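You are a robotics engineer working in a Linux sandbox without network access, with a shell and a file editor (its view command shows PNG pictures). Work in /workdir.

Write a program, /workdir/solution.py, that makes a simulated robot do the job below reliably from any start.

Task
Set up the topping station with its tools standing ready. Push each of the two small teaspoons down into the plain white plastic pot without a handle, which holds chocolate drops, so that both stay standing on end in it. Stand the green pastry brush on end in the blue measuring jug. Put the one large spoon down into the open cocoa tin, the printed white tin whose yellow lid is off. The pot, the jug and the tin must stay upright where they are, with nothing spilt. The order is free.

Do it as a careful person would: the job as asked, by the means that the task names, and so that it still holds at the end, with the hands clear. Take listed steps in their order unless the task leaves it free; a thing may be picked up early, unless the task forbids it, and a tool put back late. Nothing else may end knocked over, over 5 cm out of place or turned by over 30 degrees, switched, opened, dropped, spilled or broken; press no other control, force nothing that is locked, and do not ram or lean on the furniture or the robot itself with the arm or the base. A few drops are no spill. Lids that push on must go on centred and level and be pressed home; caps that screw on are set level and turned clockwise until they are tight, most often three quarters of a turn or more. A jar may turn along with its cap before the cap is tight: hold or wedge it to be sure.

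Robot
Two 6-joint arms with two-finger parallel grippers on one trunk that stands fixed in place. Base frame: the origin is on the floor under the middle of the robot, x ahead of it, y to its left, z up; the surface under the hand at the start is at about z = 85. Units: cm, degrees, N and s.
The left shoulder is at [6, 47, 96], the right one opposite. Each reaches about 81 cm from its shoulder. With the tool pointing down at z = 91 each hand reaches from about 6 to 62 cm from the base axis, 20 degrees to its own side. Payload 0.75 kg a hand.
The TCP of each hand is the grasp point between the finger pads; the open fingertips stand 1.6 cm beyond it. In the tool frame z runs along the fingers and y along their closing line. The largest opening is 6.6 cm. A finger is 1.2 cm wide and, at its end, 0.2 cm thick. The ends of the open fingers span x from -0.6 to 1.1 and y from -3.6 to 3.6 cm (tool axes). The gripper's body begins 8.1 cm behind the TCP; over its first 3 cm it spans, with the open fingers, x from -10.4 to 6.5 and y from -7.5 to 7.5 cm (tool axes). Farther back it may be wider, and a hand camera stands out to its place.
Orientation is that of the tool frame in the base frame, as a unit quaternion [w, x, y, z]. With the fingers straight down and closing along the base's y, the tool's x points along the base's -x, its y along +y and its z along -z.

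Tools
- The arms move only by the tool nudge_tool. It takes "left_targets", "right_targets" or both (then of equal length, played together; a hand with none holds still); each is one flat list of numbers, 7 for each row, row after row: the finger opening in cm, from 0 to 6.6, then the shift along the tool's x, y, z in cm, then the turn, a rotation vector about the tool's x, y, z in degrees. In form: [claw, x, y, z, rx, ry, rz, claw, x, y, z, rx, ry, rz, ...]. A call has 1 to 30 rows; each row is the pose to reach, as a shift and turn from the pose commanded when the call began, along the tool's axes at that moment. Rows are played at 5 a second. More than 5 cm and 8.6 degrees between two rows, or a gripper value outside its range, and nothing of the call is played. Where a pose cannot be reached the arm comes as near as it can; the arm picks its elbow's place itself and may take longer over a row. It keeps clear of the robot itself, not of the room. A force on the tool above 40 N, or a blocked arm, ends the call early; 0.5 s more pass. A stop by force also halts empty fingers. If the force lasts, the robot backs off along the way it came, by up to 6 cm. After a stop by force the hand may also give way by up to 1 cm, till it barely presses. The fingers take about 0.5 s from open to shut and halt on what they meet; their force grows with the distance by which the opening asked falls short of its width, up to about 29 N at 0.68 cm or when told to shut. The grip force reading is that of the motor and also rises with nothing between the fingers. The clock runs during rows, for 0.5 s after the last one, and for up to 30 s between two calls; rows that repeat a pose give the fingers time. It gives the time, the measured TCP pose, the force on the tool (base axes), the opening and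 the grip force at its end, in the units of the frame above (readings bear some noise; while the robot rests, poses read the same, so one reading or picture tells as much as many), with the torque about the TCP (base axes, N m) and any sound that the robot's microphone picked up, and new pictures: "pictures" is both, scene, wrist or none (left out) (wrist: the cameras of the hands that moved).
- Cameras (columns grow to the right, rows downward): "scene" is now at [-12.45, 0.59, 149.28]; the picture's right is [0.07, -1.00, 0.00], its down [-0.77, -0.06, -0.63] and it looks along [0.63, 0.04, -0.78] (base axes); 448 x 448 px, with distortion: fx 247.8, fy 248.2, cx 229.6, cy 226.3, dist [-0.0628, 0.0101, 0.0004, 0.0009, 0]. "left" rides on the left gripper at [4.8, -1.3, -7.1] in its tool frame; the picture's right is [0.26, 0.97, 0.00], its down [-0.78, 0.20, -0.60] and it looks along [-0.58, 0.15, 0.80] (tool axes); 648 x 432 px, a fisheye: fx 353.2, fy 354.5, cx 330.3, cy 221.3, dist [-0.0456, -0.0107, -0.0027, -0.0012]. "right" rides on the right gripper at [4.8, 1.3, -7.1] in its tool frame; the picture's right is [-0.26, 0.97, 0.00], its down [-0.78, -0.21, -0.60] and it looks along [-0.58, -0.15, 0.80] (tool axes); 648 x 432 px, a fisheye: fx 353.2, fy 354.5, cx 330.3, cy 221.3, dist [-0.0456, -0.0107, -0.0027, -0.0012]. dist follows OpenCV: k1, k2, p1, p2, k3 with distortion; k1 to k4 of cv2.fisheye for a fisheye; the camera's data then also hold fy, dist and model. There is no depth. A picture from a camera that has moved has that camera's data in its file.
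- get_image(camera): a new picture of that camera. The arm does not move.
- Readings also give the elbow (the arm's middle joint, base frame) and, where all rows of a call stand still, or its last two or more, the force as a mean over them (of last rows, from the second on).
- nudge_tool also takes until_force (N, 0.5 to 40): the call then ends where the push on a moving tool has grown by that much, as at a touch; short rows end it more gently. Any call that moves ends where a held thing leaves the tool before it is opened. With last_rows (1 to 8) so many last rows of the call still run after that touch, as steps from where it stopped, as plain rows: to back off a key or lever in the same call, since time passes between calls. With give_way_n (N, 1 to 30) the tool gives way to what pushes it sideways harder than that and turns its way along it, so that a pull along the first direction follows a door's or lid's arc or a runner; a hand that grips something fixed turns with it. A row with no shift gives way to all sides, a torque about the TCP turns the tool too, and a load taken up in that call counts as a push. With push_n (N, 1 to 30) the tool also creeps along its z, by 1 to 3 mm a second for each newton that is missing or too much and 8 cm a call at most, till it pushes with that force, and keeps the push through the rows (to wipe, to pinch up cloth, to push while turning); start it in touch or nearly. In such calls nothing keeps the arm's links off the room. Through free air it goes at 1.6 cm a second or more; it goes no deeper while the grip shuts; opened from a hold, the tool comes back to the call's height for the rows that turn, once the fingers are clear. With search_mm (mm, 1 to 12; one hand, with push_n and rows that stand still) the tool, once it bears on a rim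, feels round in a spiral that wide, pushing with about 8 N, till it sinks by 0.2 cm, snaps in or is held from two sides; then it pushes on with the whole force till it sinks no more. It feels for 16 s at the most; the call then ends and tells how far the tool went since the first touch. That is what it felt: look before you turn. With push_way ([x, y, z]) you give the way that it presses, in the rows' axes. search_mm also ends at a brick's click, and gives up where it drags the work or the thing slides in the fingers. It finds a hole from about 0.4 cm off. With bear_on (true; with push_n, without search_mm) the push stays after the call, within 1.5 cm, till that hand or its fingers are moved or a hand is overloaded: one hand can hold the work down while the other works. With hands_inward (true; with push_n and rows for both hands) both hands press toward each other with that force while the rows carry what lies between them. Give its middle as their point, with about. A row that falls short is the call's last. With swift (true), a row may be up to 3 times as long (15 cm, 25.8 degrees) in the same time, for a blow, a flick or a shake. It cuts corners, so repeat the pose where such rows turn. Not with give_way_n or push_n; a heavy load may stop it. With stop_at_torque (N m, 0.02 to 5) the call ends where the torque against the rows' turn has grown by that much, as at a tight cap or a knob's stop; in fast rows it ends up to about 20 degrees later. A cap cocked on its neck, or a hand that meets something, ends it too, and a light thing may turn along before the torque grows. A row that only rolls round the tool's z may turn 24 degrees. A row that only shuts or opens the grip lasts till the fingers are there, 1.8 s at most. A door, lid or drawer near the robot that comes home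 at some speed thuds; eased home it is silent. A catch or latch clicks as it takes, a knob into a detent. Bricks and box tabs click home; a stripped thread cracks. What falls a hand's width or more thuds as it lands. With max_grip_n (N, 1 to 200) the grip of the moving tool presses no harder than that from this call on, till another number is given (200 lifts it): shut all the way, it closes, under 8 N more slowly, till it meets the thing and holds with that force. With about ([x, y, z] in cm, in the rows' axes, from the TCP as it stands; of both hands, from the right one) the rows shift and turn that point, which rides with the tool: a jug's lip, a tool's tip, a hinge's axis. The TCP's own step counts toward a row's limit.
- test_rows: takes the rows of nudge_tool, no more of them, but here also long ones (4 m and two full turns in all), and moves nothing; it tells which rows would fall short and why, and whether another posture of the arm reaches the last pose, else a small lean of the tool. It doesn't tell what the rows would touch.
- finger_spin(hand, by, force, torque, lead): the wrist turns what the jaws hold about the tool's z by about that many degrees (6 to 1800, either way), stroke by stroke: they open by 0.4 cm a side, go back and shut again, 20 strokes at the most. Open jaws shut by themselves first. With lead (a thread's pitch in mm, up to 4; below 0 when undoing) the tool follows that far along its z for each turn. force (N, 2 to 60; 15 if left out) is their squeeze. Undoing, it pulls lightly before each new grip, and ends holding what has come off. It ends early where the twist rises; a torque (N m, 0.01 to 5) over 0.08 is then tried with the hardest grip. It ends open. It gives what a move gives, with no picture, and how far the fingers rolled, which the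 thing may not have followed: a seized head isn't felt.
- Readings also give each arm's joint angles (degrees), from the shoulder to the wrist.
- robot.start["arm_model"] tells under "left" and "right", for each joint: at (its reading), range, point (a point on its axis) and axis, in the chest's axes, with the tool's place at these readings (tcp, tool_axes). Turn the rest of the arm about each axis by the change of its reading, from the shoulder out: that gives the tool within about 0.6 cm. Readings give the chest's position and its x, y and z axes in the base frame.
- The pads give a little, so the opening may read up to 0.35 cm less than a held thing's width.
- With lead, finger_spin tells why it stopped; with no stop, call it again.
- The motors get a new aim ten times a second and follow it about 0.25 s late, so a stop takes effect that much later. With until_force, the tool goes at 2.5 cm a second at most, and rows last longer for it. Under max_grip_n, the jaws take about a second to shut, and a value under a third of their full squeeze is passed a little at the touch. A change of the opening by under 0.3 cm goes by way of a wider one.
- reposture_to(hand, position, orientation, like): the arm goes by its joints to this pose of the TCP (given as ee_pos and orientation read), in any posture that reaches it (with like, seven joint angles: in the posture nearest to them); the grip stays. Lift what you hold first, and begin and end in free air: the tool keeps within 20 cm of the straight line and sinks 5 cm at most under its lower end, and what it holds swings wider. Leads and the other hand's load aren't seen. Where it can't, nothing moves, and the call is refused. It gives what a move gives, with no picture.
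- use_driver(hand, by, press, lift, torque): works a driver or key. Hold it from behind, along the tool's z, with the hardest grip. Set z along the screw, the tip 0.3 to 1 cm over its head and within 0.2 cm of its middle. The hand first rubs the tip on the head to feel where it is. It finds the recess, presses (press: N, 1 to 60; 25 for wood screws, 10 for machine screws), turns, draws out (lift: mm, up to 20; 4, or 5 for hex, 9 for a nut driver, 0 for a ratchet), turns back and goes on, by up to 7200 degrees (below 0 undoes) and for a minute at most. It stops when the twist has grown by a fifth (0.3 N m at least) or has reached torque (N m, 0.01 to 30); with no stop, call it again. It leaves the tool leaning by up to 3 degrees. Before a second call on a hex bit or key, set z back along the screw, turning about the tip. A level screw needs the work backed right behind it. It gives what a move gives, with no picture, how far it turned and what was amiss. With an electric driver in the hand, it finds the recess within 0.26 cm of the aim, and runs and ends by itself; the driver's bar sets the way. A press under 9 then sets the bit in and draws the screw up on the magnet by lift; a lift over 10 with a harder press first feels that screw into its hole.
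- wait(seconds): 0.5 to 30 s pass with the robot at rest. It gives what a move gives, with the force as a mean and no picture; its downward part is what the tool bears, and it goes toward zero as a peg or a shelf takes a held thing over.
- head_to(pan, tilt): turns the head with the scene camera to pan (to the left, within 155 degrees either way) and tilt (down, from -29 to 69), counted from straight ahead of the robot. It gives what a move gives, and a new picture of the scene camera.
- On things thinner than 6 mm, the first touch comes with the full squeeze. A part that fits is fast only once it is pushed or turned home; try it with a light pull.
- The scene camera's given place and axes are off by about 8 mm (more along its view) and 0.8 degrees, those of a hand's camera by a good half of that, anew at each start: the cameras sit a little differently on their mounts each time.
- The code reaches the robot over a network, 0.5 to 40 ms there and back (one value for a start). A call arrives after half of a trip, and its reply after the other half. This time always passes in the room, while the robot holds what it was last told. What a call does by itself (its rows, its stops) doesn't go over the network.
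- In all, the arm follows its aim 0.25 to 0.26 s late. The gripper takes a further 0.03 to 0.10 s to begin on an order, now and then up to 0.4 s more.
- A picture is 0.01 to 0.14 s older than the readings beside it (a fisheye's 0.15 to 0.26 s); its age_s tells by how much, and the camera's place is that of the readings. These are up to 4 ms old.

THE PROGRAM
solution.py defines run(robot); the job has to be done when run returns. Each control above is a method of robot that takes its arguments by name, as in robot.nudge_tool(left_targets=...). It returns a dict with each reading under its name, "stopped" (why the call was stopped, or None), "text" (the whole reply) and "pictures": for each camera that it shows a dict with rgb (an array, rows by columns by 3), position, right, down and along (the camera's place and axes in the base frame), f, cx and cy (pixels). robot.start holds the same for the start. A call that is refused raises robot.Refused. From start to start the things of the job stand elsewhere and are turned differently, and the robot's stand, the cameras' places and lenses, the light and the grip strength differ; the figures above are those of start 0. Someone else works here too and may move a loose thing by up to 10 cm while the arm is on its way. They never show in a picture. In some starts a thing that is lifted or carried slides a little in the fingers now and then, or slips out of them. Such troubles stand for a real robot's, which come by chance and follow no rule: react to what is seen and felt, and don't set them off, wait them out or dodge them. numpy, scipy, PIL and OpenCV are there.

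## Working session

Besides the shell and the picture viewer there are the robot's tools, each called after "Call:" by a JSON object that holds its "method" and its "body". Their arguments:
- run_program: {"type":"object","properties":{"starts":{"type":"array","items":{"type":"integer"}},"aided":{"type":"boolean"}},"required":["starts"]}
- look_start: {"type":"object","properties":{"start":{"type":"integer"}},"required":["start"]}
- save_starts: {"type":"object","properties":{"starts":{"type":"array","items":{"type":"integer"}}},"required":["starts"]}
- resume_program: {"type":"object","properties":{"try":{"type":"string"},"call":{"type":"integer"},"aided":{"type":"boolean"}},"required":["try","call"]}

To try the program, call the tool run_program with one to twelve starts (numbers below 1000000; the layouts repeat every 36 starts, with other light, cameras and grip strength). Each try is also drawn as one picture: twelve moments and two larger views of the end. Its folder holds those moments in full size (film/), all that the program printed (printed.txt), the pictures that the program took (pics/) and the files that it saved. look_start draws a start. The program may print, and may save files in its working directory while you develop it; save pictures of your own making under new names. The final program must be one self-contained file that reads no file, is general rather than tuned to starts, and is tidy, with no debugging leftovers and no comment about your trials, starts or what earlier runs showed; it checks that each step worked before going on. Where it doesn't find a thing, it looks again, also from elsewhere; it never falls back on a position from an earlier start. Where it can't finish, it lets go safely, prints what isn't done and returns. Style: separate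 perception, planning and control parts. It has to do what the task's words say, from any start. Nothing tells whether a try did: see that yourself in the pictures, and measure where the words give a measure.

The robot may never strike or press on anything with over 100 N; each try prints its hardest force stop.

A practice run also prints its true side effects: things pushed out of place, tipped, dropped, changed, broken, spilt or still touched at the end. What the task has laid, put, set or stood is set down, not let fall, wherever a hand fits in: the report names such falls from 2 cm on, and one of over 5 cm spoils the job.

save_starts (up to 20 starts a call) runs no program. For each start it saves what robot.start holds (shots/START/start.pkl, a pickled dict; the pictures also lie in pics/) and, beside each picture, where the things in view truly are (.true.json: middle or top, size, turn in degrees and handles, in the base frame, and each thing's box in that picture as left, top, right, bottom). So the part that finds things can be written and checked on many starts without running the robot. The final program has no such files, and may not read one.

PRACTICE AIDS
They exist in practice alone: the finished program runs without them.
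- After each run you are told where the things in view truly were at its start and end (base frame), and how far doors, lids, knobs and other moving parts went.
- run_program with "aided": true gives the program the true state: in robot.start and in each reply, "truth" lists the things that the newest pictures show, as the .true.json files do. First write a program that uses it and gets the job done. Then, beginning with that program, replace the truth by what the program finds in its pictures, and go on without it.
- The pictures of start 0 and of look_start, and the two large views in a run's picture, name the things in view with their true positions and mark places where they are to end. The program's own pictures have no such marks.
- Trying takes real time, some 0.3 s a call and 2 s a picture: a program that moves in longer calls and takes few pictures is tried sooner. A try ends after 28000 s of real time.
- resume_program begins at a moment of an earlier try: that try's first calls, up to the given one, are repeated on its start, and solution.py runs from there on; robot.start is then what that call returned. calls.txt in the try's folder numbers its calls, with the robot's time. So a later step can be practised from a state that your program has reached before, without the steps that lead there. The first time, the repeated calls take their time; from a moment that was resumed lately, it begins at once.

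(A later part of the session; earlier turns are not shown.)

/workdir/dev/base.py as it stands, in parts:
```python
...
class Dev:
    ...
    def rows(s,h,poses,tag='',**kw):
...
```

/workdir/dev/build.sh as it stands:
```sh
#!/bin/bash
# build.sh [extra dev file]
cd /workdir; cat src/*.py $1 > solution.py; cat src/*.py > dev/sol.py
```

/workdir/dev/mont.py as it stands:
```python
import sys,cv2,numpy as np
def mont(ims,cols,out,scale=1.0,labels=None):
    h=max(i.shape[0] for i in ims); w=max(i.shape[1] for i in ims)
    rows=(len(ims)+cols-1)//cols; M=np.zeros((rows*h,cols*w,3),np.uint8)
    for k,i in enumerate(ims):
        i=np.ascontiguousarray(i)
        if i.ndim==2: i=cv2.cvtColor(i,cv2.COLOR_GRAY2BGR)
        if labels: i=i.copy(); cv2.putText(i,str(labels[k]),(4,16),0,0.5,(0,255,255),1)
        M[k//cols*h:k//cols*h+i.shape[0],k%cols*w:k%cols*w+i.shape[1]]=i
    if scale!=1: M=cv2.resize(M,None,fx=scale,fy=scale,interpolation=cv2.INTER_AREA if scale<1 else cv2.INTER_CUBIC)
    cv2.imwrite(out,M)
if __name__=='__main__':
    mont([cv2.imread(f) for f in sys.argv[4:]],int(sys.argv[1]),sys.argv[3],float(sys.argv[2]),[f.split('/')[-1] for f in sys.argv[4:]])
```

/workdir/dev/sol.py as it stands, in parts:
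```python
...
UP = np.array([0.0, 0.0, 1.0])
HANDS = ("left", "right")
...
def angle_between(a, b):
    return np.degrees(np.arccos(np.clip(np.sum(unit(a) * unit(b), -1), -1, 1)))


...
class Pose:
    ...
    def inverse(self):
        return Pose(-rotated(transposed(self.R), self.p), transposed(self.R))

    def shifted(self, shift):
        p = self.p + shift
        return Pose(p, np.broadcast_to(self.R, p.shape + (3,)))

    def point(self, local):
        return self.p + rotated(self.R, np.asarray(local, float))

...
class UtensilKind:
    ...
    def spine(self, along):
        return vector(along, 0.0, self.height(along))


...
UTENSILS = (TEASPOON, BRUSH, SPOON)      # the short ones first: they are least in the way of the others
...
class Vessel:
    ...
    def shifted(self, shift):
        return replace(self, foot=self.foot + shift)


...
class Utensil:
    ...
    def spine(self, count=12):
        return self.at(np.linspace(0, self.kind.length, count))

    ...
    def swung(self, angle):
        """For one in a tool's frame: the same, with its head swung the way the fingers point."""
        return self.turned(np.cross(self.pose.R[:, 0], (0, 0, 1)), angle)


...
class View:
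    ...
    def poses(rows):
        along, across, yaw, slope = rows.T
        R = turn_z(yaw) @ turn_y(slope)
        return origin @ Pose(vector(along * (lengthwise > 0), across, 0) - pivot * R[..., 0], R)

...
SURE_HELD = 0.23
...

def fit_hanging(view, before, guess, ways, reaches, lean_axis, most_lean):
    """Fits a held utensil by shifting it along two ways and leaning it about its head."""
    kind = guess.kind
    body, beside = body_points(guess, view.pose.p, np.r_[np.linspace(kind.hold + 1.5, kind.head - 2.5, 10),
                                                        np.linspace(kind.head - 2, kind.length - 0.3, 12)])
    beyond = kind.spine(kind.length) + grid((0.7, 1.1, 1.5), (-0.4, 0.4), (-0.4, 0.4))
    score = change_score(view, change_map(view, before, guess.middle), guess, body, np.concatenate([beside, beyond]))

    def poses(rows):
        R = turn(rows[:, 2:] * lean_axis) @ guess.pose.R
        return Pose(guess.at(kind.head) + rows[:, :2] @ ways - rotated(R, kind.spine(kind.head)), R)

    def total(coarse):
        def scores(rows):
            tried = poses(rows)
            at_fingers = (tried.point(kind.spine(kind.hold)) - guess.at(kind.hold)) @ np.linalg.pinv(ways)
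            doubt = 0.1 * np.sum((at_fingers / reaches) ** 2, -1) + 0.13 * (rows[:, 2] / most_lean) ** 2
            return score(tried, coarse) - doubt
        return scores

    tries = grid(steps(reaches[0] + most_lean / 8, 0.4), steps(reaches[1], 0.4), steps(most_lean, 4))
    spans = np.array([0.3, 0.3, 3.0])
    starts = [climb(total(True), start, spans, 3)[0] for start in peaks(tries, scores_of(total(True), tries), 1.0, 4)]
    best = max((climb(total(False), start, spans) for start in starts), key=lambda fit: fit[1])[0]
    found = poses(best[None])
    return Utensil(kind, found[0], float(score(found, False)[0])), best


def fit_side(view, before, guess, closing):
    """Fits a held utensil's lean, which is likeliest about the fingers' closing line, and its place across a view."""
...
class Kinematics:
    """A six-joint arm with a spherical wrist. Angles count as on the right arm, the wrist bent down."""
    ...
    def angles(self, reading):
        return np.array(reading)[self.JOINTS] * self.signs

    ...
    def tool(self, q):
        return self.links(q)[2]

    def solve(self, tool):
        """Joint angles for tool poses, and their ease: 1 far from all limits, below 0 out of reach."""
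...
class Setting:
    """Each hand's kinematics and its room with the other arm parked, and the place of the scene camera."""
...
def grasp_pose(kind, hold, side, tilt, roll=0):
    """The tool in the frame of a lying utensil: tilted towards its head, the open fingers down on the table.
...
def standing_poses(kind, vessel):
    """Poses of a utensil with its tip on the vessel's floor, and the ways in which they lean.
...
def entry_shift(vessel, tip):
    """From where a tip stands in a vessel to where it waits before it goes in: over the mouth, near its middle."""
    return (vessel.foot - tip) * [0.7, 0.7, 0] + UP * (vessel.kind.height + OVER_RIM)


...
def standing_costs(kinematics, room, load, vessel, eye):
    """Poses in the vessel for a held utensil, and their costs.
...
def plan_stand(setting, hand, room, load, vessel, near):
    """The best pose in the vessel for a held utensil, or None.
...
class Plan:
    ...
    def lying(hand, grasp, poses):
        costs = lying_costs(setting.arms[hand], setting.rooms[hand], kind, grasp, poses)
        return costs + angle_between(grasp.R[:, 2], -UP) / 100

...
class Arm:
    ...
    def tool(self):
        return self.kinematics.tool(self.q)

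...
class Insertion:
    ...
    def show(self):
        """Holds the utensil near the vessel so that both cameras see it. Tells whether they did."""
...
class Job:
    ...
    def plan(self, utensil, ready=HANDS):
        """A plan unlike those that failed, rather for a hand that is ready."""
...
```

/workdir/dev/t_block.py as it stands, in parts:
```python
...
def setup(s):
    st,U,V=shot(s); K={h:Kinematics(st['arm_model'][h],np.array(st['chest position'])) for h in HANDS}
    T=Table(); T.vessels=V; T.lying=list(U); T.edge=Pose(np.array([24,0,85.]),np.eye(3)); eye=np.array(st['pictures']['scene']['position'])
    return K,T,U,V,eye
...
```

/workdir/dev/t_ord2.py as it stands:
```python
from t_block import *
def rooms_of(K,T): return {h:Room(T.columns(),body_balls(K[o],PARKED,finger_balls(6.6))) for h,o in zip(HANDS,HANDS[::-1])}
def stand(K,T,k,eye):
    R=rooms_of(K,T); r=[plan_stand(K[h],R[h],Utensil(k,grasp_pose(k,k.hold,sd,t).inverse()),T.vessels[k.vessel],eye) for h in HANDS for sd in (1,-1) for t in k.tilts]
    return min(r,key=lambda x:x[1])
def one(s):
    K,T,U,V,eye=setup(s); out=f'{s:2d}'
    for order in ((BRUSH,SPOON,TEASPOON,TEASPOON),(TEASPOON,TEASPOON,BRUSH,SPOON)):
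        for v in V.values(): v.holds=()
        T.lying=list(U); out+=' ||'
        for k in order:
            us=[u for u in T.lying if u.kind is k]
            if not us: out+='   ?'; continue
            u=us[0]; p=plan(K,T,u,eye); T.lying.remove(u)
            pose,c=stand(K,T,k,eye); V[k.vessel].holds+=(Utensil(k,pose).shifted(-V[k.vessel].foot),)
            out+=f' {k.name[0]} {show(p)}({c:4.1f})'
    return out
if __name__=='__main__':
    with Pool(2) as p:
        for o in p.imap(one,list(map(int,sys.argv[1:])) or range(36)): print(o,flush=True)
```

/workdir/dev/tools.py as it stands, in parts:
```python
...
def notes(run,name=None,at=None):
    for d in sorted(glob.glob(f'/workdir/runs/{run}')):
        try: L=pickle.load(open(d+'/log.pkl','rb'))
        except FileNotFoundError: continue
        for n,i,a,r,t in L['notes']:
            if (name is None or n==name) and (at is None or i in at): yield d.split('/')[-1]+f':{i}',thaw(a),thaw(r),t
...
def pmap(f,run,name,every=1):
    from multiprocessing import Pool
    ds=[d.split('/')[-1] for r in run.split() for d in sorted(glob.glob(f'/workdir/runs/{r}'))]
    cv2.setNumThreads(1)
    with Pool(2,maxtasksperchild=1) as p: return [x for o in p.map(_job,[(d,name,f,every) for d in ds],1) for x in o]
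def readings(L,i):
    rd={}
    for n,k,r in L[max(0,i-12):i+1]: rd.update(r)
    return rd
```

```bash
cd /workdir; cat runs/022_start9/trace.txt | cut -c1-170; cat dev/t_log.py; cat dev/t_end.py
```

```text
[4]  vessels jug0.52[ 70.6 -17. ] tin0.46[64.2 20.7] pot0.41[62.  4.] shift [0. 0.]
[4]  scene t0.49(34,-7,2) b0.37(45,-17,4) s0.33(38,32,-126) t0.30(39,10,11)
[4]  plan teaspoon right side 1 tilt 20 roll 0 hold 3.1 cost 6.2 
[6]    wrist t0.54(32,-7,-3) t0.17(22,11,-88)
[6]  plan teaspoon right side 1 tilt 28 roll 0 hold 3.1 cost 5.9 
[8]    handle 0.63 [ 1.1 -1.4] 0 z85.0
[12]    handle 0.75 [ 0.5 -0.3] -2 z85.0
[24]    handle 0.87 [ 0.2 -0.2] -0 z84.6
[27]   taken 0.77 hold 3.0
[27]    stand face 1.0 at -152
[29]    align 0.70
[29]    show d[-3.5 -1.9  7. ] r[-0. -0. 24.] gap 3.3
[33]    side 0.41 off [-1.  -0.3 -1.6] rot [ 7.9 -8.1]
[33]    dist 0.28 off [-0.2  0.5  0.1] rot [-4.2 -1.6]
[33]    stand face 1.0 at -152
[33]    belief2 [-5.5 -2.8 28.8] tilt 112 ERR [-0.2  0.3 -0.6] true tilt 106
[36]    side 0.46 off [0.3 0.1 1.2] rot [-0.4  0.8]
[36]    dist 0.19 off [ 0.5 -1.  -0.1] rot [-0.2 -0.1]
[36]    stand face 1.0 at -152
[36]    belief1 [-1.5 -0.7 24.1] tilt 103 ERR [-0.3  0.7 -0.4] true tilt 101
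[39]    side 0.41 off [-1.2 -0.6  0.4] rot [ 3.5 -7. ]
[39]    dist 0.16 off [ 0.  -0.1 -0. ] rot [0.1 0.1]
[39] TROUBLE ('the teaspoon cannot be stood up as it is held',)
[70]  vessels jug0.53[ 70.6 -17. ] tin0.47[64.1 20.7] pot0.44[61.9  4.1] shift [-0.7 -1.3]
[70]  scene t0.40(44,5,45) b0.32(44,-19,4) s0.32(37,30,-125) t0.25(38,9,13) t0.16(73,-52,-164)
[70]  plan teaspoon right side -1 tilt 36 roll 0 hold 3.1 cost 6.6 
[72]    wrist t0.54(44,6,41) t0.38(39,11,4)
[72]  plan teaspoon right side -1 tilt 36 roll 0 hold 3.1 cost 6.7 
[74]    handle 0.59 [-0.2 -1. ] -2 z85.0
[78]    handle 0.62 [ 0.3 -0.4] -1 z85.0
[88]    handle 0.51 [-0.2 -0.1] -0 z85.4
[91]   taken 0.72 hold 3.5
[91]    stand face 0.8 at -121
[93]    align 0.66
[93]    show d[-1.4 -5.5  0. ] r[-5.   8.6 -0. ] gap 1.1
[97]    side 0.50 off [-0.2 -0.1 -0.7] rot [ 2.5 -5.1]
[97]    dist 0.36 off [ 0.5 -1.1 -0.1] rot [-0.4 -0.2]
[97] TROUBLE ('the teaspoon cannot be stood up as it is held',)
[126]  vessels jug0.52[ 70.7 -17.1] tin0.45[64.2 20.7] pot0.42[61.9  4.1] shift [-0.3 -1.3]
[126]  scene b0.37(44,-18,4) s0.33(38,30,-125) t0.32(44,-5,86) t0.27(39,9,10)
[126]  plan brush right side -1 tilt 14 roll 0 hold 3.4 cost 1.1 
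[128]    wrist b0.62(44,-17,-1)
[128]  plan brush right side -1 tilt 14 roll 0 hold 3.4 cost 1.1 
[130]    handle 0.59 [-0.1 -1.2] -1 z85.0
[134]    handle 0.53 [ 0.2 -0.3] -1 z85.0
[145]    handle 0.44 [ 0.4 -0.1] -1 z85.1
[148]   taken 2.08 hold 3.0
[148]    stand face 1.0 at -136
[150]    align 0.64
[150]    show d[0. 0. 0.] r[0. 0. 0.] gap 6.7
[154]    side 0.56 off [-0.2 -0.  -1.6] rot [ 3.3 -4.4]
[154]    dist 0.63 off [-0.2  0.9 -0.3] rot [-7.1 -1.8]
[154]    stand face 1.0 at -144
[154]    belief2 [-1.2 -1.1 27.9] tilt 99 ERR [-0.  -0.1 -0.3] true tilt 98
[157]    side 0.62 off [-0.2 -0.   0.3] rot [ 0.5 -0.8]
[157]    dist 0.72 off [-0.  0. -0.] rot [-0.5 -0.1]
[157]    stand face 1.0 at -144
[157]    belief2 [-1.7 -1.3 30. ] tilt 98 ERR [-0.3  0.  -0.4] true tilt 97
[187]    lowered [-0.   0.3 -0.7] open 2.02 error [-0.6  0.8 -1.6]
[190]    standing 0.26 lean 10 placed [-3.2 -2.  10.1] true (array([-1.7, -0.4,  9.3]), 122)
[194]  vessels jug0.51[ 70.7 -17.1] tin0.47[64.2 20.7] pot0.42[62.   4.2] shift [-0.4 -1.4]
[194]  scene t0.33(39,9,11) s0.33(37,30,-126) t0.29(44,-5,86)
[194]  plan spoon left side 1 tilt 14 roll 0 hold 5.6 cost 0.1 
[196]    wrist s0.57(37,33,-121) s0.16(23,29,90)
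[196]  plan spoon left side 1 tilt 14 roll 0 hold 5.6 cost 0.1 
[198]    handle 0.76 [0.1 1.1] -1 z85.0
[202]    handle 0.79 [0.2 0.2] 0 z85.0
[212]    handle 0.86 [0.1 0.2] -1 z85.1
[215]   taken 0.97 hold 5.5
[215]    stand face 0.0 at -52
[217]    align 0.50
[217]    show d[0. 0. 0.] r[0. 0. 0.] gap 5.3
[221]    side 0.56 off [ 0.7 -0.2  1. ] rot [-4.1 -4.2]
[221]    dist 0.42 off [-0.  -0.  -0.1] rot [ 1.8 -0.8]
[221]    stand face 0.0 at -99
[221]    belief2 [ 1.3 -0.4 27.6] tilt 97 ERR [ 0.3 -0.2 -0. ] true tilt 99
[224]    side 0.61 off [ 0. -0. -0.] rot [-0.3 -0.3]
[224]    dist 0.41 off [-0.  -0.1 -0.1] rot [ 1.5 -0.6]
[224]    stand face 0.0 at -75
[224]    belief2 [ 0.1 -0.5 26.8] tilt 93 ERR [ 0.4 -0.1 -0.2] true tilt 96
[245]    lowered [-0.1 -0.3  0.7] open 0.97 error [ 0.7 -0.3  0.8]
[248]    standing 0.40 lean 7 placed [-0.3 -0.4 10.5] true (array([-0.2, -0.4, 10. ]), 86)
[252]  vessels jug0.50[ 70.6 -17.1] tin0.47[64.3 20.7] pot0.43[61.8  4.1] shift [-0.3 -1. ]
[252]  scene t0.31(44,-5,86) t0.28(39,9,11)
[252]  plan teaspoon right side 1 tilt 20 roll 0 hold 3.1 cost 6.3 
[254]    wrist t0.52(44,-2,83)
[254]  plan teaspoon right side 1 tilt 20 roll 0 hold 3.1 cost 6.3 
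[256]    handle 0.75 [-1.8 -0.8] -1 z85.0
[259]    handle 0.75 [ 0.1 -0.6] -1 z85.0
[266]    handle 0.87 [ 0.2 -0.2] 1 z85.8
[269]   taken 0.73 hold 2.9
[269]    stand face 1.0 at -152
[271]    align 0.69
[271]    show d[-1.7 -5.4  3. ] r[-6.5  7.7 23.9] gap 2.7
[275]    side 0.44 off [ 0.2  0.1 -1.3] rot [ 0.5 -0.5]
[275]    dist 0.51 off [ 0.  -0.1 -0. ] rot [0.1 0.1]
[275]    stand face 1.0 at -152
[275]    belief2 [-2.2 -5.7 24.5] tilt 94 ERR [ 0.6 -0.3 -0.6] true tilt 92
[278]    side 0.59 off [-0.5 -0.3  0.7] rot [ 1.6 -3. ]
[278]    dist 0.00 off [-0.  0.  0.] rot [0. 0.]
[278]    stand face 1.0 at -152
[278]    belief1 [-2.  -0.8 23.6] tilt 107 ERR [ 0.6 -0.8 -1.2] true tilt 105
[301]    lowered [ 0.  -0.4 -0.7] open 0.73 error [-0.3 -0.3 -0.6]
[304]    standing 0.60 lean 17 placed [-3.4 -2.3  6.5] true (array([-4.1, -0.7,  7.6]), 107)
[308]  vessels jug0.50[ 70.6 -17.1] tin0.46[64.2 20.7] pot0.44[61.8  4.1] shift [-0.2 -0.8]
[308]  scene t0.32(39,9,11) t0.18(74,-51,-159)
[308]  plan teaspoon left side 1 tilt 36 roll 0 hold 3.1 cost 4.3 
[310]    wrist t0.59(40,11,14) t0.15(25,10,95)
[310]  plan teaspoon left side 1 tilt 36 roll 0 hold 3.1 cost 4.3 
[312]    handle 0.81 [-0.5 -0.1] -1 z85.0
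[315]    handle 0.81 [-0.2 -0. ] -0 z85.0
[324]    handle 0.82 [ 0.1 -0. ] 0 z85.4
[327]   taken 0.77 hold 2.8
[327]    stand face 0.8 at 137
[330]    align 0.57
[330]    show d[-2.9  4.9  3. ] r[  3.5   9.4 -12. ] gap 2.5
[334]    side 0.75 off [ 0.9 -0.2 -0. ] rot [-0.3 -0.7]
[334]    dist 0.37 off [-0.  -0.1  0. ] rot [-0.7  0.2]
[334]    stand face 0.8 at 137
[334]    belief2 [-2.1  5.3 25.7] tilt 93 ERR [ 0.7  0.5 -0.7] true tilt 93
[337]    side 0.61 off [-0.5  0.2 -0.4] rot [0.2 1. ]
[337]    dist 0.17 off [-0.1 -0.4  0.1] rot [ 0.1 -0. ]
[337]    stand face 0.8 at 137
[337]    belief1 [-1.9  1.3 22.3] tilt 101 ERR [ 0.4  0.8 -0.7] true tilt 101
[357]    lowered [ 0.5 -0.1  0.2] open 0.75 error [ 0.4 -0.1 -0.4]
[360]    standing 0.28 lean 23 placed [-2.3  2.3  7.4] true (array([-3.4,  2.3,  7.3]), 108)
[365]  vessels jug0.52[ 70.6 -17.1] tin0.49[64.2 20.7] pot0.42[62.   4.3] shift [-0.1 -0.6]
[365]  scene 
from tools import *
# t_log.py run hand from to
L=pickle.load(open(f'/workdir/runs/{sys.argv[1]}/log.pkl','rb'))['log']; h=sys.argv[2]
for i in range(int(sys.argv[3]),int(sys.argv[4])+1):
    n,k,r=L[i]
    if n=='nudge_tool': print(i,len(list(k.values())[0])//7,'claw',list(k.values())[0][0],r[h+'_ee_pos'],r[h+'_opening'],r[h+'_grasp_force'],r[h+'_force'],(r['stopped'] or '')[:50],r.get('sound',''))
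from tools import *
for d in sorted(glob.glob(f'/workdir/runs/{sys.argv[1]}')):
    try: L=pickle.load(open(d+'/log.pkl','rb'))['log']
    except FileNotFoundError: continue
    S={}
    for n,k,r in L:
        T=r.get('truth') or []
        if not r.get('pictures'): continue
        for kind,nm in((POT,'teaspoon'),(TIN,'spoon'),(JUG,'pastry brush')):
            v=[t for t in T if t['name'].endswith(kind.name)]
            if not v: continue
            foot=np.array([*v[0]['centre'][:2],85])-(1.5*heading(v[0]['yaw']) if kind is JUG else 0)
            for t in T:
                c=np.array(t['centre'])-foot
                if t['name']==nm and 4<c[2]<12 and norm(c[:2])<6:
                    key=next((k for k in S if k[0]==nm and (nm!='teaspoon' or abs(wrapped(k[1]-bearing(c)))<25)),(nm,round(bearing(c))))
                    lo,hi=t['foot_top_z']; S[key]=f"{nm[:3]}@{bearing(c):.0f} r{norm(c[:2]):.1f} foot{lo-85:.1f} top{hi-85:.1f} t{t['tilt']}"
    print(d[-11:],' | '.join(S.values()))
```

```bash
cd /workdir/dev; OMP_NUM_THREADS=1 timeout 100 python3 t_log.py 022_start106 left 178 200; OMP_NUM_THREADS=1 timeout 100 python3 t_log.py 022_start106 left 80 88;  OMP_NUM_THREADS=1 timeout 100 python3 t_log.py 022_start106 left 34 57; cat t_vis.py; cat t_lean.py
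```

```text
179 4 claw 0.0 [63.91, 11.24, 112.33] 0.72 20.8 [20.4, -9.3, -1.3]  
180 3 claw 0.0 [63.92, 11.32, 111.3] 0.72 21.1 [3.3, 0.4, 4.4]  
181 2 claw 0.0 [63.85, 11.28, 110.48] 0.72 20.7 [1.8, 0.1, 4.0]  
182 2 claw 0.0 [63.91, 11.35, 109.45] 0.72 20.2 [1.8, 0.5, 5.0]  
183 2 claw 0.0 [64.05, 11.31, 108.52] 0.72 20.7 [1.4, -0.4, 3.4]  
184 2 claw 0.0 [64.02, 11.35, 107.61] 0.72 20.9 [1.9, 0.2, 4.1]  
185 2 claw 0.0 [64.09, 11.34, 106.73] 0.72 21.0 [1.6, -0.8, 4.6]  
186 2 claw 0.0 [64.15, 11.38, 105.86] 0.72 20.8 [0.7, -0.7, 4.3]  
187 12 claw 0.0 [63.41, 12.64, 99.51] 0.72 20.8 [1.8, -3.7, 4.4]  
188 2 claw 0.0 [63.41, 12.65, 98.92] 0.72 20.7 [2.0, -2.7, 5.0]  
189 2 claw 0.0 [63.51, 12.63, 98.41] 0.72 20.7 [1.8, -1.7, 4.8]  
190 2 claw 0.0 [63.44, 12.67, 97.99] 0.72 20.4 [3.0, -1.9, 5.3]  
191 2 claw 0.0 [63.37, 12.71, 97.61] 0.72 20.2 [2.7, -1.4, 5.8]  
192 2 claw 0.0 [63.4, 12.68, 97.19] 0.72 20.7 [0.7, -1.0, 5.2]  
193 2 claw 0.0 [63.38, 12.65, 96.94] 0.72 21.2 [2.0, -1.7, 6.1]  
194 2 claw 0.0 [63.42, 12.62, 96.92] 0.69 20.4 [1.0, -1.5, 8.3]  
195 2 claw 0.0 [63.44, 12.61, 96.83] 0.09 0.1 [-2.1, 1.0, 1.5] stopped in row 2 (left hand): the held thing left  
196 29 claw 6.6 [63.45, 12.59, 96.88] 0.09 0.0 [-1.0, 0.9, 1.1]  
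197 16 claw 0.0 [63.02, 12.9, 116.9] 0.09 0.1 [0.7, -0.6, -7.4]  
198 4 claw 0.0 [63.32, 12.45, 115.71] 0.09 0.0 [-16.9, 6.9, -2.6]  
199 30 claw 0.0 [49.17, 8.72, 104.21] 0.09 0.1 [-5.9, 3.7, -0.6]  
200 5 claw 0.0 [47.16, 9.65, 100.26] 0.09 0.1 [-15.4, 10.5, -4.2]  
80 1 claw 3.4 [26.78, 3.6, 86.53] 3.36 0.0 [-0.4, -1.3, 9.1]  
82 2 claw 0.0 [27.23, 3.69, 86.49] 0.75 21.2 [5.4, -7.1, 7.4]  
83 4 claw 0.0 [27.12, 3.66, 88.7] 0.75 20.7 [0.0, 0.0, -8.1]  
84 8 claw 0.0 [27.16, 3.74, 96.32] 0.09 0.1 [5.1, -11.7, 4.7] stopped in row 8 (left hand): the held thing left  
85 10 claw 0.0 [27.08, 3.94, 105.26] 0.09 0.0 [-10.1, 23.3, -10.8]  
86 11 claw 0.0 [31.77, 6.09, 100.46] 0.09 0.0 [11.4, -22.6, 5.4]  
87 5 claw 0.0 [31.85, 6.08, 96.3] 0.09 0.0 [0.8, -2.8, 6.0]  
88 2 claw 0.0 [31.86, 6.02, 95.76] 0.09 0.0 [0.6, -3.3, 5.7]  
35 4 claw 0.0 [61.56, 8.66, 113.45] 0.72 26.0 [1.2, 0.4, -7.5]  
36 3 claw 0.0 [61.44, 8.55, 112.56] 0.72 25.8 [17.4, -16.9, 3.2]  
37 2 claw 0.0 [61.39, 8.55, 111.95] 0.72 25.8 [14.5, -14.9, 1.5]  
38 3 claw 0.0 [61.48, 8.48, 110.72] 0.72 25.5 [0.8, -2.7, 4.7]  
39 2 claw 0.0 [61.47, 8.5, 109.83] 0.72 26.0 [1.2, -1.9, 5.0]  
40 2 claw 0.0 [61.53, 8.54, 108.83] 0.72 26.0 [1.3, -2.0, 5.3]  
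41 2 claw 0.0 [61.48, 8.53, 107.82] 0.72 26.2 [1.6, -2.6, 4.8]  
42 2 claw 0.0 [61.55, 8.45, 106.98] 0.72 25.7 [1.0, -1.9, 5.4]  
43 12 claw 0.0 [59.85, 9.13, 100.32] 0.72 25.6 [3.0, -0.5, 5.2]  
44 2 claw 0.0 [59.84, 9.08, 99.84] 0.72 26.1 [3.4, -1.6, 5.5]  
45 2 claw 0.0 [59.83, 9.04, 99.47] 0.72 25.9 [3.2, -1.4, 4.8]  
46 2 claw 0.0 [59.78, 9.06, 99.04] 0.72 26.0 [2.3, -1.5, 4.4]  
47 2 claw 0.0 [59.84, 9.07, 98.57] 0.72 26.1 [2.0, -1.0, 5.6]  
48 2 claw 0.0 [59.87, 9.01, 97.93] 0.72 25.8 [1.7, -1.5, 4.8]  
49 2 claw 0.0 [59.92, 8.97, 97.64] 0.72 26.1 [3.3, -0.6, 5.0]  
50 2 claw 0.0 [59.9, 8.96, 97.55] 0.72 25.4 [2.6, -1.4, 7.2]  
51 2 claw 0.0 [59.91, 8.95, 97.52] 0.72 26.4 [1.0, -0.6, 8.7]  
52 2 claw 0.0 [59.94, 8.94, 97.51] 0.72 26.3 [2.7, -1.1, 9.4]  
53 1 claw 0.0 [59.97, 8.99, 97.46] 0.72 25.8 [-2.7, 1.3, 3.4]  
54 3 claw 0.0 [59.91, 9.11, 97.7] 0.72 25.7 [10.2, -7.9, -6.3]  
55 2 claw 2.02 [59.92, 9.09, 97.83] 2.01 0.0 [9.8, -8.0, -5.9]  
56 11 claw 2.02 [59.76, 8.94, 109.07] 2.01 0.1 [1.3, -0.7, -7.4]  
from t_ord2 import *
def one(s):
    K,T,U,V,eye=setup(s); out=f'{s:2d}'
    T.lying=list(U); tt=0
    for k in UTENSILS[:1]+UTENSILS:
        us=[u for u in T.lying if u.kind is k]
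        if not us: out+='   ?'; continue
        u=us[0]; t=time.time(); p=plan(K,T,u,eye); t=time.time()-t; T.lying.remove(u); R=rooms_of(K,T)
        if p is None: out+=' NONE'; continue
        gs=[(p.hand,p.grasp)] if not p.relay else [(h,grasp_pose(k,k.hold,sd,t)) for h in HANDS for sd in (1,-1) for t in k.tilts]
        c,h,g=min(((standing_costs(K[h],R[h],Utensil(k,g.inverse()),T.vessels[k.vessel],eye)[1].min(),h,g) for h,g in gs),key=lambda x:x[0]); t=time.time(); pose=plan_stand(Setting(K,R,eye),h,R[h],Utensil(k,g.inverse()),T.vessels[k.vessel],None); tt=max(tt,time.time()-t); P,C=standing_costs(K[h],R[h],Utensil(k,g.inverse()),T.vessels[k.vessel],eye); c=C[np.argmin(norm(P.p-pose.p)+norm(rotvec_of(pose.R.T@P.R)))]
        load=Utensil(k,g.inverse()); tool=pose@g; e=tool.shifted(entry_shift(V[k.vessel],tool.point(load.tip))); q,ease=K[h].solve(e)
        gap=sight_gaps(*body_balls(K[h],q,finger_balls(.8)),eye,e.points(load.front())).min()
        V[k.vessel].holds+=(Utensil(k,pose).shifted(-V[k.vessel].foot),)
        out+=f' | {k.name[0]} {show(p)}({c:3.1f} g{gap:4.1f} e{ease:.1f}'+(f' f{unit((pose.point(k.spine(14))-V[k.vessel].foot)*[1,1,0])@pose.R[:,2]:4.1f} b{bearing(pose.p-V[k.vessel].foot):4.0f})' if k is TEASPOON else ')')
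    return out+f' {tt:.1f}s'
if __name__=='__main__':
    with Pool(2) as p:
        for o in p.imap(one,list(map(int,sys.argv[1:])) or range(36)): print(o,flush=True)
from tools import *
import re
def f(tag,a,r,T):
    v,b,ves,g=a
    if g.kind is not TEASPOON: return None
    run,i=tag.split(':'); L=[l for l in open(f'/workdir/runs/{run}/trace.txt') if 'lowered' in l and int(l[1:l.index(']')])<int(i)]
    dz=float(re.search(r'lowered.*?\[(.*?)\]',L[-1])[1].split()[2]) if L else 9
    op=re.search(r'open ([\d.]+)',L[-1])[1] if L else ''
    vt=[t for t in T if t['name'].endswith('pot')]; 
    if not vt: return None
    foot=np.array([*vt[0]['centre'][:2],85]); m=g.middle-ves.foot
    ts=[t for t in T if t['name']=='teaspoon' and t['centre'][2]>88]
    if not ts: return f'{tag} no truth'
    t=min(ts,key=lambda t:norm(np.array(t['centre'])-foot-m)); c=np.array(t['centre'])-foot
    tip=g.tip-ves.foot; out=unit(tip*[1,1,0]); face=g.pose.R[:,2]
    ax=unit(g.at(0)-g.tip)
    return f"{tag:18s} n{len(ves.holds)} dz{dz:5.1f} open {op} tip r{norm(tip[:2]):.1f} z{tip[2]:.1f} lean_out {np.degrees(np.arcsin(ax@out)):.0f} face.out {face@out:5.2f} t0 {angle_between(face,UP):.0f} -> t{t['tilt']} r{norm(c[:2]):.1f} cz{c[2]:.1f} dbear {wrapped(bearing(c)-bearing(out)):.0f} h{t['foot_top_z'][1]-t['foot_top_z'][0]:.1f} seen {r.score:.2f} lean {angle_between(r.pose.R[:,0],-UP):.0f}"
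if __name__=='__main__':
    for x in pmap(f,sys.argv[1],'fit_standing'): print(x)
```

```bash
cd /workdir/dev; cat t_ord2.py | head -60; cat ed.py
```

```text
from t_block import *
def rooms_of(K,T): return {h:Room(T.columns(),body_balls(K[o],PARKED,finger_balls(6.6))) for h,o in zip(HANDS,HANDS[::-1])}
def stand(K,T,k,eye):
    R=rooms_of(K,T); r=[plan_stand(K[h],R[h],Utensil(k,grasp_pose(k,k.hold,sd,t).inverse()),T.vessels[k.vessel],eye) for h in HANDS for sd in (1,-1) for t in k.tilts]
    return min(r,key=lambda x:x[1])
def one(s):
    K,T,U,V,eye=setup(s); out=f'{s:2d}'
    for order in ((BRUSH,SPOON,TEASPOON,TEASPOON),(TEASPOON,TEASPOON,BRUSH,SPOON)):
        for v in V.values(): v.holds=()
        T.lying=list(U); out+=' ||'
        for k in order:
            us=[u for u in T.lying if u.kind is k]
            if not us: out+='   ?'; continue
            u=us[0]; p=plan(K,T,u,eye); T.lying.remove(u)
            pose,c=stand(K,T,k,eye); V[k.vessel].holds+=(Utensil(k,pose).shifted(-V[k.vessel].foot),)
            out+=f' {k.name[0]} {show(p)}({c:4.1f})'
    return out
if __name__=='__main__':
    with Pool(2) as p:
        for o in p.imap(one,list(map(int,sys.argv[1:])) or range(36)): print(o,flush=True)
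def edit(p,*pairs):
    p='/workdir/'+p; s=open(p).read()
    for a,b in pairs:
        if isinstance(a,tuple):
            i=s.index(a[0]); j=s.index(a[1],i) if a[1] else len(s); s=s[:i]+b+s[j:]
        else:
            assert a in s,(p,a); s=s.replace(a,b)
    open(p,'w').write(s)
```

```bash
cd /workdir/dev; cat t_block.py | head -40; cat > t_sw.py <<'EOF'
from t_ord2 import *
import sol
def parts(kin,room,load,vessel):
    kind=load.kind; poses,out=standing_poses(kind,vessel); tools=poses@load.pose.inverse()
    shifts=entry_shift(vessel,poses.point(kind.spine(kind.length)))
    q,ease=kin.solve(tools[:,None].shifted(shifts[:,None]*np.linspace(0,1,4)[:,None]))
    return f'ease max {ease.min(-1).max():.2f} n {(ease.min(-1)>0).sum()}'
def one(s):
    K,T,U,V,eye=setup(s); out=f'{s:2d}'
    T.lying=list(U)
    for k in UTENSILS[:1]+UTENSILS:
        us=[u for u in T.lying if u.kind is k]
        if not us: out+='   ?'; continue
        u=us[0]; p=plan(K,T,u,eye); T.lying.remove(u); R=rooms_of(K,T)
        if p is None: out+=' NONE'; continue
        gs=[(p.hand,p.grasp)] if not p.relay else [(h,grasp_pose(k,k.hold,sd,t)) for h in HANDS for sd in (1,-1) for t in k.tilts]
        c,h,g=min(((standing_costs(K[h],R[h],Utensil(k,g.inverse()),T.vessels[k.vessel],eye)[1].min(),h,g) for h,g in gs),key=lambda x:x[0])
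        load=Utensil(k,g.inverse())
        cs=[standing_costs(K[h],R[h],load.swung(a),T.vessels[k.vessel],eye)[1].min() for a in (-14,-7,0,7,14,21)]
        pose=plan_stand(Setting(K,R,eye),h,R[h],load,T.vessels[k.vessel],None)
        V[k.vessel].holds+=(Utensil(k,pose).shifted(-V[k.vessel].foot),)
        out+=f' | {k.name[0]} {show(p)[:9]} '+' '.join(f'{c:2.0f}' if c<99 else ' X' for c in cs)
    return out
if __name__=='__main__':
    with Pool(2) as p:
        for o in p.imap(one,list(map(int,sys.argv[1:])) or range(36)): print(o,flush=True)
EOF
cd /workdir; dev/build.sh; cd dev; time OMP_NUM_THREADS=1 timeout 550 python3 t_sw.py
```

```text
from tools import *
from multiprocessing import Pool
def setup(s):
    st,U,V=shot(s); K={h:Kinematics(st['arm_model'][h],np.array(st['chest position'])) for h in HANDS}
    T=Table(); T.vessels=V; T.lying=list(U); T.edge=Pose(np.array([24,0,85.]),np.eye(3)); eye=np.array(st['pictures']['scene']['position'])
    return K,T,U,V,eye
def plan(K,T,u,eye):
    rooms={h:Room(T.columns(),body_balls(K[o],PARKED,finger_balls(6.6))) for h,o in zip(HANDS,HANDS[::-1])}
    keep=T.lying; T.lying=[x for x in keep if x is not u]
    p=plan_pick(Setting(K,rooms,eye),u,T.vessels[u.kind.vessel],T.bare_poses(u.kind),lambda p:0); T.lying=keep
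    return p
def show(p): return 'NONE    ' if p is None else f'{p.hand[0]}{p.cost:5.1f}'+('R ' if p.relay else '  ')
def one(s):
    K,T,U,V,eye=setup(s); out=f'{s:2d}'
    for u in sorted(U,key=lambda u:u.kind.length):
        for v in V.values(): v.holds=()
        a=plan(K,T,u,eye)
        for k in (BRUSH,SPOON):
            if k is not u.kind: V[k.vessel].holds=(Utensil(k,Pose(np.array([0,0,k.length]),turn_y(90))),)
        b=plan(K,T,u,eye)
        gap=min(norm((u.spine()[:8]-v.foot)[:,:2]).min()-v.kind.rim_radius for v in V.values())
        out+=f' | {u.kind.name[0]} g{gap:4.1f} {show(a)}{show(b)}'
    return out
if __name__=='__main__':
    with Pool(2) as p:
        for o in p.imap(one,list(map(int,sys.argv[1:])) or range(36)): print(o,flush=True)
 0 | t r  3.9    X  9  4  6  5  5 | t r  3.2    6  5  3  4  5  X | b r  0.1    1  0  0  0  0  0 | s l  0.1    1  0  0  0  0  0
 1 | t r  6.1R   X  8  1  2  4  4 | t r  3.1    3  3  3  2  2  3 | b r  0.1    1  0  0  0  0  0 | s l  0.1    1  0  0  0  0  0
 2 | t l  9.2R   X  8  3  6  5  5 | t r  7.4R   3  3  2  2  3  X | b r  0.4    1  1  0  1  1  1 | s l  0.2    0  0  0  0  0  0
 3 | t r  9.4R   5  5  5  6  X  X | t r 11.4R  15  9  7  7  8 10 | b r  2.5    1  1  1  1  1  1 | s l  0.3    9  2  0  0  0  0
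 4 | t l  9.2R   6  3  3  4  4  4 | t l  2.9    3  3  2  2  2  3 | b r  3.7    2  1  1  1  1  1 | s l  0.1    1  0  0  0  0  0
 5 | t l  7.9    6  5  5  5  5  6 | t l  3.1    3  3  3  3  5  X | b r  1.5    1  1  1  1  1  1 | s l  0.1    1  0  0  0  0  0
 6 | t r  9.7R   6  5  5  6  7  X | t l  6.2    8  6  6  7  X  X | b r  0.1    1  0  0  0  0  0 | s l  0.1    1  0  0  0  0  0
 7 | t r  0.3    5  0  0  0  2  3 | t r  3.5    6  3  2  2  2  1 | b r  0.9    1  1  1  1  1  1 | s l  1.2    4  2  1  0  0  1
 8 | t l  3.5    X  8  3  5  5  4 | t l  3.2    3  3  2  2  3  X | b r  1.0    6  2  1  2  2  4 | s l  0.1    1  0  0  0  0  0
 9 | t r  5.4    8  5  5  6  6  X | t l  3.1    3  3  3  3  3  X | b r  0.9    1  1  1  1  1  1 | s l  0.1    1  0  0  0  0  0
10 | t r  9.7R   6  5  5  5  6  7 | t r  7.0    8  7  7  8 11  X | b r  1.0    1  1  1  1  1  1 | s l  1.1    4  2  1  0  0  0
11 | t l  0.4    5  1  0  1  4  4 | t l  3.3    4  3  3  3  2  2 | b l  5.2R   6  2  1  1  1  1 | s l  0.3    9  2  0  0  0  0
12 | t r  6.6R   X  7  2  4  4  4 | t l  3.4    4  3  3  3  3  4 | b r  0.9    1  1  1  1  1  1 | s l  4.2R   1  0  0  0  0  0
13 | t r  4.6R   0  0  0  1  3  3 | t r  1.3    8  2  1  1  1  1 | b r  0.9    1  1  1  1  1  1 | s r  3.2    3  3  3  4  5  X
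14 | t l  2.9    X  8  2  2  3  4 | t l  3.4    4  3  3  3  2  2 | b r  0.8    6  2  1  0  0  1 | s l  4.2R   1  0  0  0  0  0
15 | t r  8.5R   X  8  3  5  5  5 | t r  5.0    3  3  3  3  3  X | b r  1.0    1  1  1  1  1  1 | s l  0.1    1  0  0  0  0  0
16 | t r  4.0    5  4  4  4  5  7 | t r  7.9R   6  6  3  3  2  3 | b r  0.9    1  1  1  1  1  1 | s l  0.1    1  0  0  0  0  0
17 | t r  3.3    X  8  3  5  4  4 | t r  1.9    3  3  2  2  3  X | b r  0.1    1  0  0  0  0  0 | s l  0.1    1  0  0  0  0  0
18 | t l  3.8    X  8  2  3  5  4 | t l  3.1    3  3  3  2  3  4 | b r  0.1    1  0  0  0  0  1 | s l  0.3    9  2  0  0  0  0
19 | t r  0.5    0  0  0  0  0  1 | t r  5.9R   3  2  1  2  2  1 | b r  0.1    1  0  0  0  0  0 | s r  1.2    0  1  1  2  4  X
20 | t r  4.0    X  7  2  4  5  5 | t r  2.9    6  5  3  2  3  X | b r  0.1    1  0  0  0  0  1 | s l  0.2    1  0  0  0  0  0
21 | t r  1.7    6  1  0  1  4  4 | t r  6.2R   9  3  2  2  2  2 | b r  0.2    1  0  0  0  0  1 | s l  0.1    1  0  0  0  0  0
22 | t r  5.0R   1  0  0  0  1  3 | t r  7.4R   3  3  3  1  2  1 | b r  4.5R   1  0  0  0  0  0 | s l  0.1    1  0  0  0  0  1
23 | t r  6.1R   X  7  1  1  4  4 | t l  7.0R   7  5  3  2  2  3 | b r  0.6    1  1  0  0  0  1 | s l  0.1    1  0  0  0  0  0
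24 | t r  0.4    5  0  0  1  3  4 | t r  5.5R   9  2  1  2  2  2 | b r  0.8    1  0  1  1  1  1 | s l  0.1    1  0  0  0  0  0
25 | t l  6.3    X  8  5  7  7  8 | t l  4.3    6  4  4  5  5  5 | b r  0.9    1  1  1  1  1  1 | s l  0.1    1  0  0  0  0  0
26 | t r  1.3    X  7  1  3  5  4 | t r  3.1    4  3  3  2  2  2 | b r  0.3    1  0  0  1  1  1 | s l  1.7    4  2  1  1  1  2
27 | t l  1.4    X  7  1  2  4  4 | t l  2.4    2  2  2  2  1  3 | b r  0.1    1  0  0  0  0  1 | s l  0.1    1  0  0  0  0  0
28 | t r 10.4R   6  6  6  6  X  X | t l 10.8R   7  6  6  7 11  X | b r  0.9    1  1  1  1  1  1 | s l  4.2R   1  0  0  0  0  0
29 | t r  3.4    X  9  3  5  5  4 | t r  3.8    4  3  3  2  3  3 | b r  0.8    6  2  1  0  1  1 | s l  1.7    4  2  1  1  2  2
30 | t r  4.1    5  4  4  4  6  X | t l  9.2R   7  5  4  5  6  X | b r  1.2    1  1  1  1  1  1 | s l  0.1    1  0  0  0  0  1
31 | t r  7.9R   6  1  1  1  4  4 | t r  6.0   12  7  5  3  2  2 | b r  0.1    1  0  0  0  0  0 | s l  0.1    1  0  0  0  0  0
32 | t r  1.2    X  7  1  2  5  4 | t r  2.9    3  3  2  2  2  3 | b r  0.3    1  0  0  1  1  1 | s l  0.1    1  0  0  0  0  0
33 | t r  5.8R   X  8  2  3  5  4 | t r  2.8    5  5  2  2  2  4 | b r  0.1    1  0  0  0  0  0 | s l  0.2    1  0  0  0  0  1
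34 | t l  4.9    5  5  5  5  4  7 | t l  5.1    X  8  5  4  4  4 | b r  0.9    1  1  1  1  1  1 | s l  0.1    1  0  0  0  0  1
35 | t r  1.7    X  7  1  3  5  5 | t l  2.2   10  3  2  3  2  2 | b r  0.7    1  0  1  1  1  1 | s l  0.1    1  0  0  0  0  0
real	2m41.604s
user	4m57.158s
sys	0m4.730s
```

```bash
cd /workdir; grep -n "aside\|leans" src/*.py; cat > dev/t_sw9.py <<'EOF'
from tools import *
import re
# rebuild the two refused stands of 022_start9
L=pickle.load(open('/workdir/runs/022_start9/log.pkl','rb'))
st=L['log'][0][2]; K={h:Kinematics(st['arm_model'][h],np.array(st['chest position'])) for h in HANDS}
for tag,a,r,T in notes('022_start9','fit_side',(33,36,39,97)):
    i=int(tag.split(':')[1]); rd=readings(L['log'],i); tool=K['right'].tool(K['right'].angles(rd['right_joint angles']))
    way=(tool.R.T@r.pose.R)[:,0]; g=(tool.R.T@a[2].pose.R)[:,0]
    t=[t for t in T if t['name']=='teaspoon' and t['centre'][2]>88][0]
    print(tag,'guess',g,'seen',way,'angle to z',angle_between(g,(0,0,1)),angle_between(way,(0,0,1)),'q',K['right'].angles(rd['right_joint angles']).round(),'tool pitch',angle_between(tool.R[:,2],-UP).round(),'true tilt',t['tilt'],'seen tilt',angle_between(r.pose.R[:,2],UP).round())
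EOF
cd dev; OMP_NUM_THREADS=1 timeout 200 python3 t_sw9.py
```

```text
src/00_head.py:145:    aside: float        # how far off the vessel's middle it is set down
src/00_head.py:146:    leans: tuple        # how far it may lean to that side, so that it comes to rest on the nearest rim
src/00_head.py:180:                       vessel=POT, aside=2.5, leans=(9,), topples=3, push=1.3)
src/00_head.py:183:                    vessel=TIN, aside=0.0, leans=(2, 8), topples=0, push=1.1)
src/00_head.py:186:                    vessel=JUG, aside=2.6, leans=(7.5,), topples=5, push=0.65)
src/21_plan.py:72:    It stands off the middle and leans outwards, so that it comes to rest on the nearest rim, nearly upright.
src/21_plan.py:74:    facing, side, lean = grid(np.arange(0, 360, 8), np.arange(0, 360, 30), kind.leans).T
src/21_plan.py:78:    aside = kind.aside * (1 - 0.2 * np.abs(np.sin(np.radians(side))))
src/21_plan.py:79:    tips = vessel.foot + out * aside[:, None] + UP * vessel.kind.floor
src/40_job.py:349:            for aside in (0, 0.5, -0.5):    # a tip that stops on top of a drop tries again beside it
src/40_job.py:350:                arm.slide_to(self.bottom.shifted(UP * 2.6 + aside * self.bottom.R[:, 1]), step=0.8)
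022_start9:33 guess [0.88 0.   0.47] seen [ 0.77 -0.02  0.63] angle to z 62.00000000006095 50.79373417331159 q [ 39.  25.  58.  31.  26. -32.] tool pitch 75.0 true tilt 106 seen tilt 114.0
022_start9:36 guess [ 0.8  -0.09  0.6 ] seen [ 0.81 -0.09  0.59] angle to z 53.17093671926077 54.099835501821254 q [ 46.  43.  32. -24.  41.  31.] tool pitch 67.0 true tilt 101 seen tilt 103.0
022_start9:39 guess [ 0.81 -0.09  0.59] seen [ 0.72 -0.08  0.69] angle to z 54.099835501821254 46.29826491113792 q [ 46.  40.  41. -27.  36.  35.] tool pitch 68.0 true tilt 102 seen tilt 111.0
022_start9:97 guess [-0.81  0.    0.59] seen [-0.75  0.    0.66] angle to z 54.00000000008326 48.35950103660085 q [  41.   37.   40.  -12.   48. -161.] tool pitch 57.0 true tilt 96 seen tilt 98.0
```

```bash
cd /workdir/dev; cat > t_tilt.py <<'EOF'
from tools import *
def f(tag,a,r,T):
    g=a[2]
    if r.score<SURE_HELD: return None
    nm={'teaspoon':'teaspoon','spoon':'spoon','brush':'pastry brush'}[g.kind.name]
    ts=[t for t in T or () if t['name']==nm and t['centre'][2]>100]
    if not ts: return None
    return g.kind.name,tag,angle_between(g.pose.R[:,2],UP),angle_between(r.pose.R[:,2],UP),ts[0]['tilt'],r.score
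if __name__=='__main__':
    X=pmap(f,'021* 022*','fit_side')
    for k in ('teaspoon','spoon','brush'):
        A=np.array([x[2:] for x in X if x[0]==k]); p,m,t,s=A.T
        print(k,len(A),'prior err',(p-t).mean().round(1),(p-t).std().round(1),'meas err',(m-t).mean().round(1),(m-t).std().round(1))
        for w in (0.3,0.5,0.7): print('   w',w,np.sqrt(np.mean((p+w*(m-p)-t)**2)).round(1))
        if k=='teaspoon':
            for x in sorted([x for x in X if x[0]==k],key=lambda x:-abs(x[3]-x[2]))[:22]: print('   ',x[1],np.round(x[2:],2))
EOF
OMP_NUM_THREADS=1 timeout 400 python3 t_tilt.py
```

```text
teaspoon 65 prior err -0.5 6.5 meas err 0.3 5.2
   w 0.3 5.6
   w 0.5 5.2
   w 0.7 5.0
    021_start19:78 [ 76.8  112.06 113.     0.43]
    022_start9:33 [103.03 114.24 106.     0.41]
    021_start29:43 [ 90.05 100.85  92.     0.49]
    022_start9:39 [103.49 111.3  102.     0.41]
    021_start29:46 [98.85 91.86 89.    0.38]
    021_start106:104 [ 90.15  83.37 107.     0.43]
    022_start42:76 [102.47  95.82  98.     0.37]
    022_start42:73 [89.34 95.57 93.    0.46]
    022_start25:31 [89.68 83.46 90.    0.59]
    022_start9:97 [92.81 98.47 96.    0.5 ]
    021_start19:167 [105.6  100.13  97.     0.37]
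    021_start29:104 [ 98.62 103.82 101.     0.47]
    022_start46:178 [82.17 77.61 80.    0.6 ]
    021_start25:89 [84.57 80.11 84.    0.55]
    021_start19:170 [105.8  101.35  91.     0.45]
    022_start106:34 [103.18 106.96 107.     0.45]
    022_start42:79 [103.43 107.07 105.     0.45]
    021_start106:104 [105.79 109.39 107.     0.54]
    021_start28:72 [ 98.99 102.57 102.     0.63]
    022_start9:278 [103.67 107.1  105.     0.59]
    022_start106:178 [101.93  98.74 103.     0.5 ]
    021_start106:107 [96.86 93.67 95.    0.46]
spoon 25 prior err -4.3 3.6 meas err -3.7 4.3
   w 0.3 5.3
   w 0.5 5.3
   w 0.7 5.4
brush 19 prior err 0.0 2.0 meas err 0.5 2.7
   w 0.3 2.0
   w 0.5 2.1
   w 0.7 2.3
```

```bash
cd /workdir/dev; cat > t_tilt2.py <<'EOF'
from tools import *
import sol, inspect as I
src=I.getsource(sol.fit_hanging)
V={}
for nm,expr in (('a','0.13 * (rows[:, 2] / most_lean) ** 2'),('b','0.13 * np.abs(rows[:, 2] / most_lean)'),('c','0.2 * np.abs(rows[:, 2] / most_lean)'),('d','0.06*np.log1p((rows[:, 2] / most_lean*4) ** 2)')):
    d=dict(sol.__dict__); exec(src.replace('0.13 * (rows[:, 2] / most_lean) ** 2',expr),d); V[nm]=d['fit_hanging']
def f(tag,a,r,T):
    g=a[2]
    if r.score<SURE_HELD: return None
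    nm={'teaspoon':'teaspoon','spoon':'spoon','brush':'pastry brush'}[g.kind.name]
    ts=[t for t in T or () if t['name']==nm and t['centre'][2]>100]
    if not ts: return None
    out=[]
    for n in V:
        sol.fit_hanging=V[n]; r=sol.fit_side(*a); out+=[angle_between(r.pose.R[:,2],UP),r.score]
    return g.kind.name,tag,ts[0]['tilt'],angle_between(g.pose.R[:,2],UP),*out
if __name__=='__main__':
    X=pmap(f,'021* 022*','fit_side')
    for k in ('teaspoon','spoon','brush'):
        A=np.array([x[2:] for x in X if x[0]==k]); t=A[:,0]; ok=np.abs(A[:,2]-t)<18
        print(k,len(A),'prior',np.sqrt(np.mean((A[ok,1]-t[ok])**2)).round(1),[(n,np.sqrt(np.mean((A[ok,2+2*j]-t[ok])**2)).round(1),A[:,3+2*j].mean().round(2)) for j,n in enumerate(V)])
        if k=='teaspoon':
            for x in sorted([x for x in X if x[0]==k],key=lambda x:-abs(x[4]-x[2]))[:12]+[x for x in X if x[1]=='021_start19:78']: print('   ',x[1],np.round(x[2:4]),np.round(x[4::2]))
EOF
time OMP_NUM_THREADS=1 timeout 550 python3 t_tilt2.py
```

```text
teaspoon 65 prior 6.3 [('a', np.float64(4.3), np.float64(0.5)), ('b', np.float64(4.0), np.float64(0.5)), ('c', np.float64(3.9), np.float64(0.49)), ('d', np.float64(4.0), np.float64(0.5))]
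    021_start106:104 [107.  90.] [83. 83. 83. 83.]
    022_start111:160 [ 95. 109.] [109. 109. 109. 109.]
    021_start19:170 [ 91. 106.] [101. 101. 102. 102.]
    022_start111:157 [102.  93.] [93. 93. 93. 93.]
    022_start9:39 [102. 103.] [111. 103. 103. 103.]
    021_start29:43 [92. 90.] [101.  99.  92.  93.]
    022_start111:160 [95. 87.] [87. 87. 87. 87.]
    022_start9:33 [106. 103.] [114. 112. 112. 113.]
    021_start106:110 [92. 99.] [99. 99. 99. 99.]
    022_start25:31 [90. 90.] [83. 83. 84. 83.]
    022_start111:58 [86. 89.] [92. 92. 92. 91.]
    022_start25:93 [107. 103.] [102. 103. 103. 102.]
    021_start19:78 [113.  77.] [112. 114. 114. 114.]
spoon 25 prior 4.8 [('a', np.float64(4.2), np.float64(0.56)), ('b', np.float64(4.2), np.float64(0.56)), ('c', np.float64(4.2), np.float64(0.56)), ('d', np.float64(4.2), np.float64(0.56))]
brush 19 prior 2.0 [('a', np.float64(2.7), np.float64(0.66)), ('b', np.float64(2.3), np.float64(0.66)), ('c', np.float64(2.1), np.float64(0.66)), ('d', np.float64(2.4), np.float64(0.66))]
real	1m2.737s
user	1m31.736s
sys	0m22.950s
```

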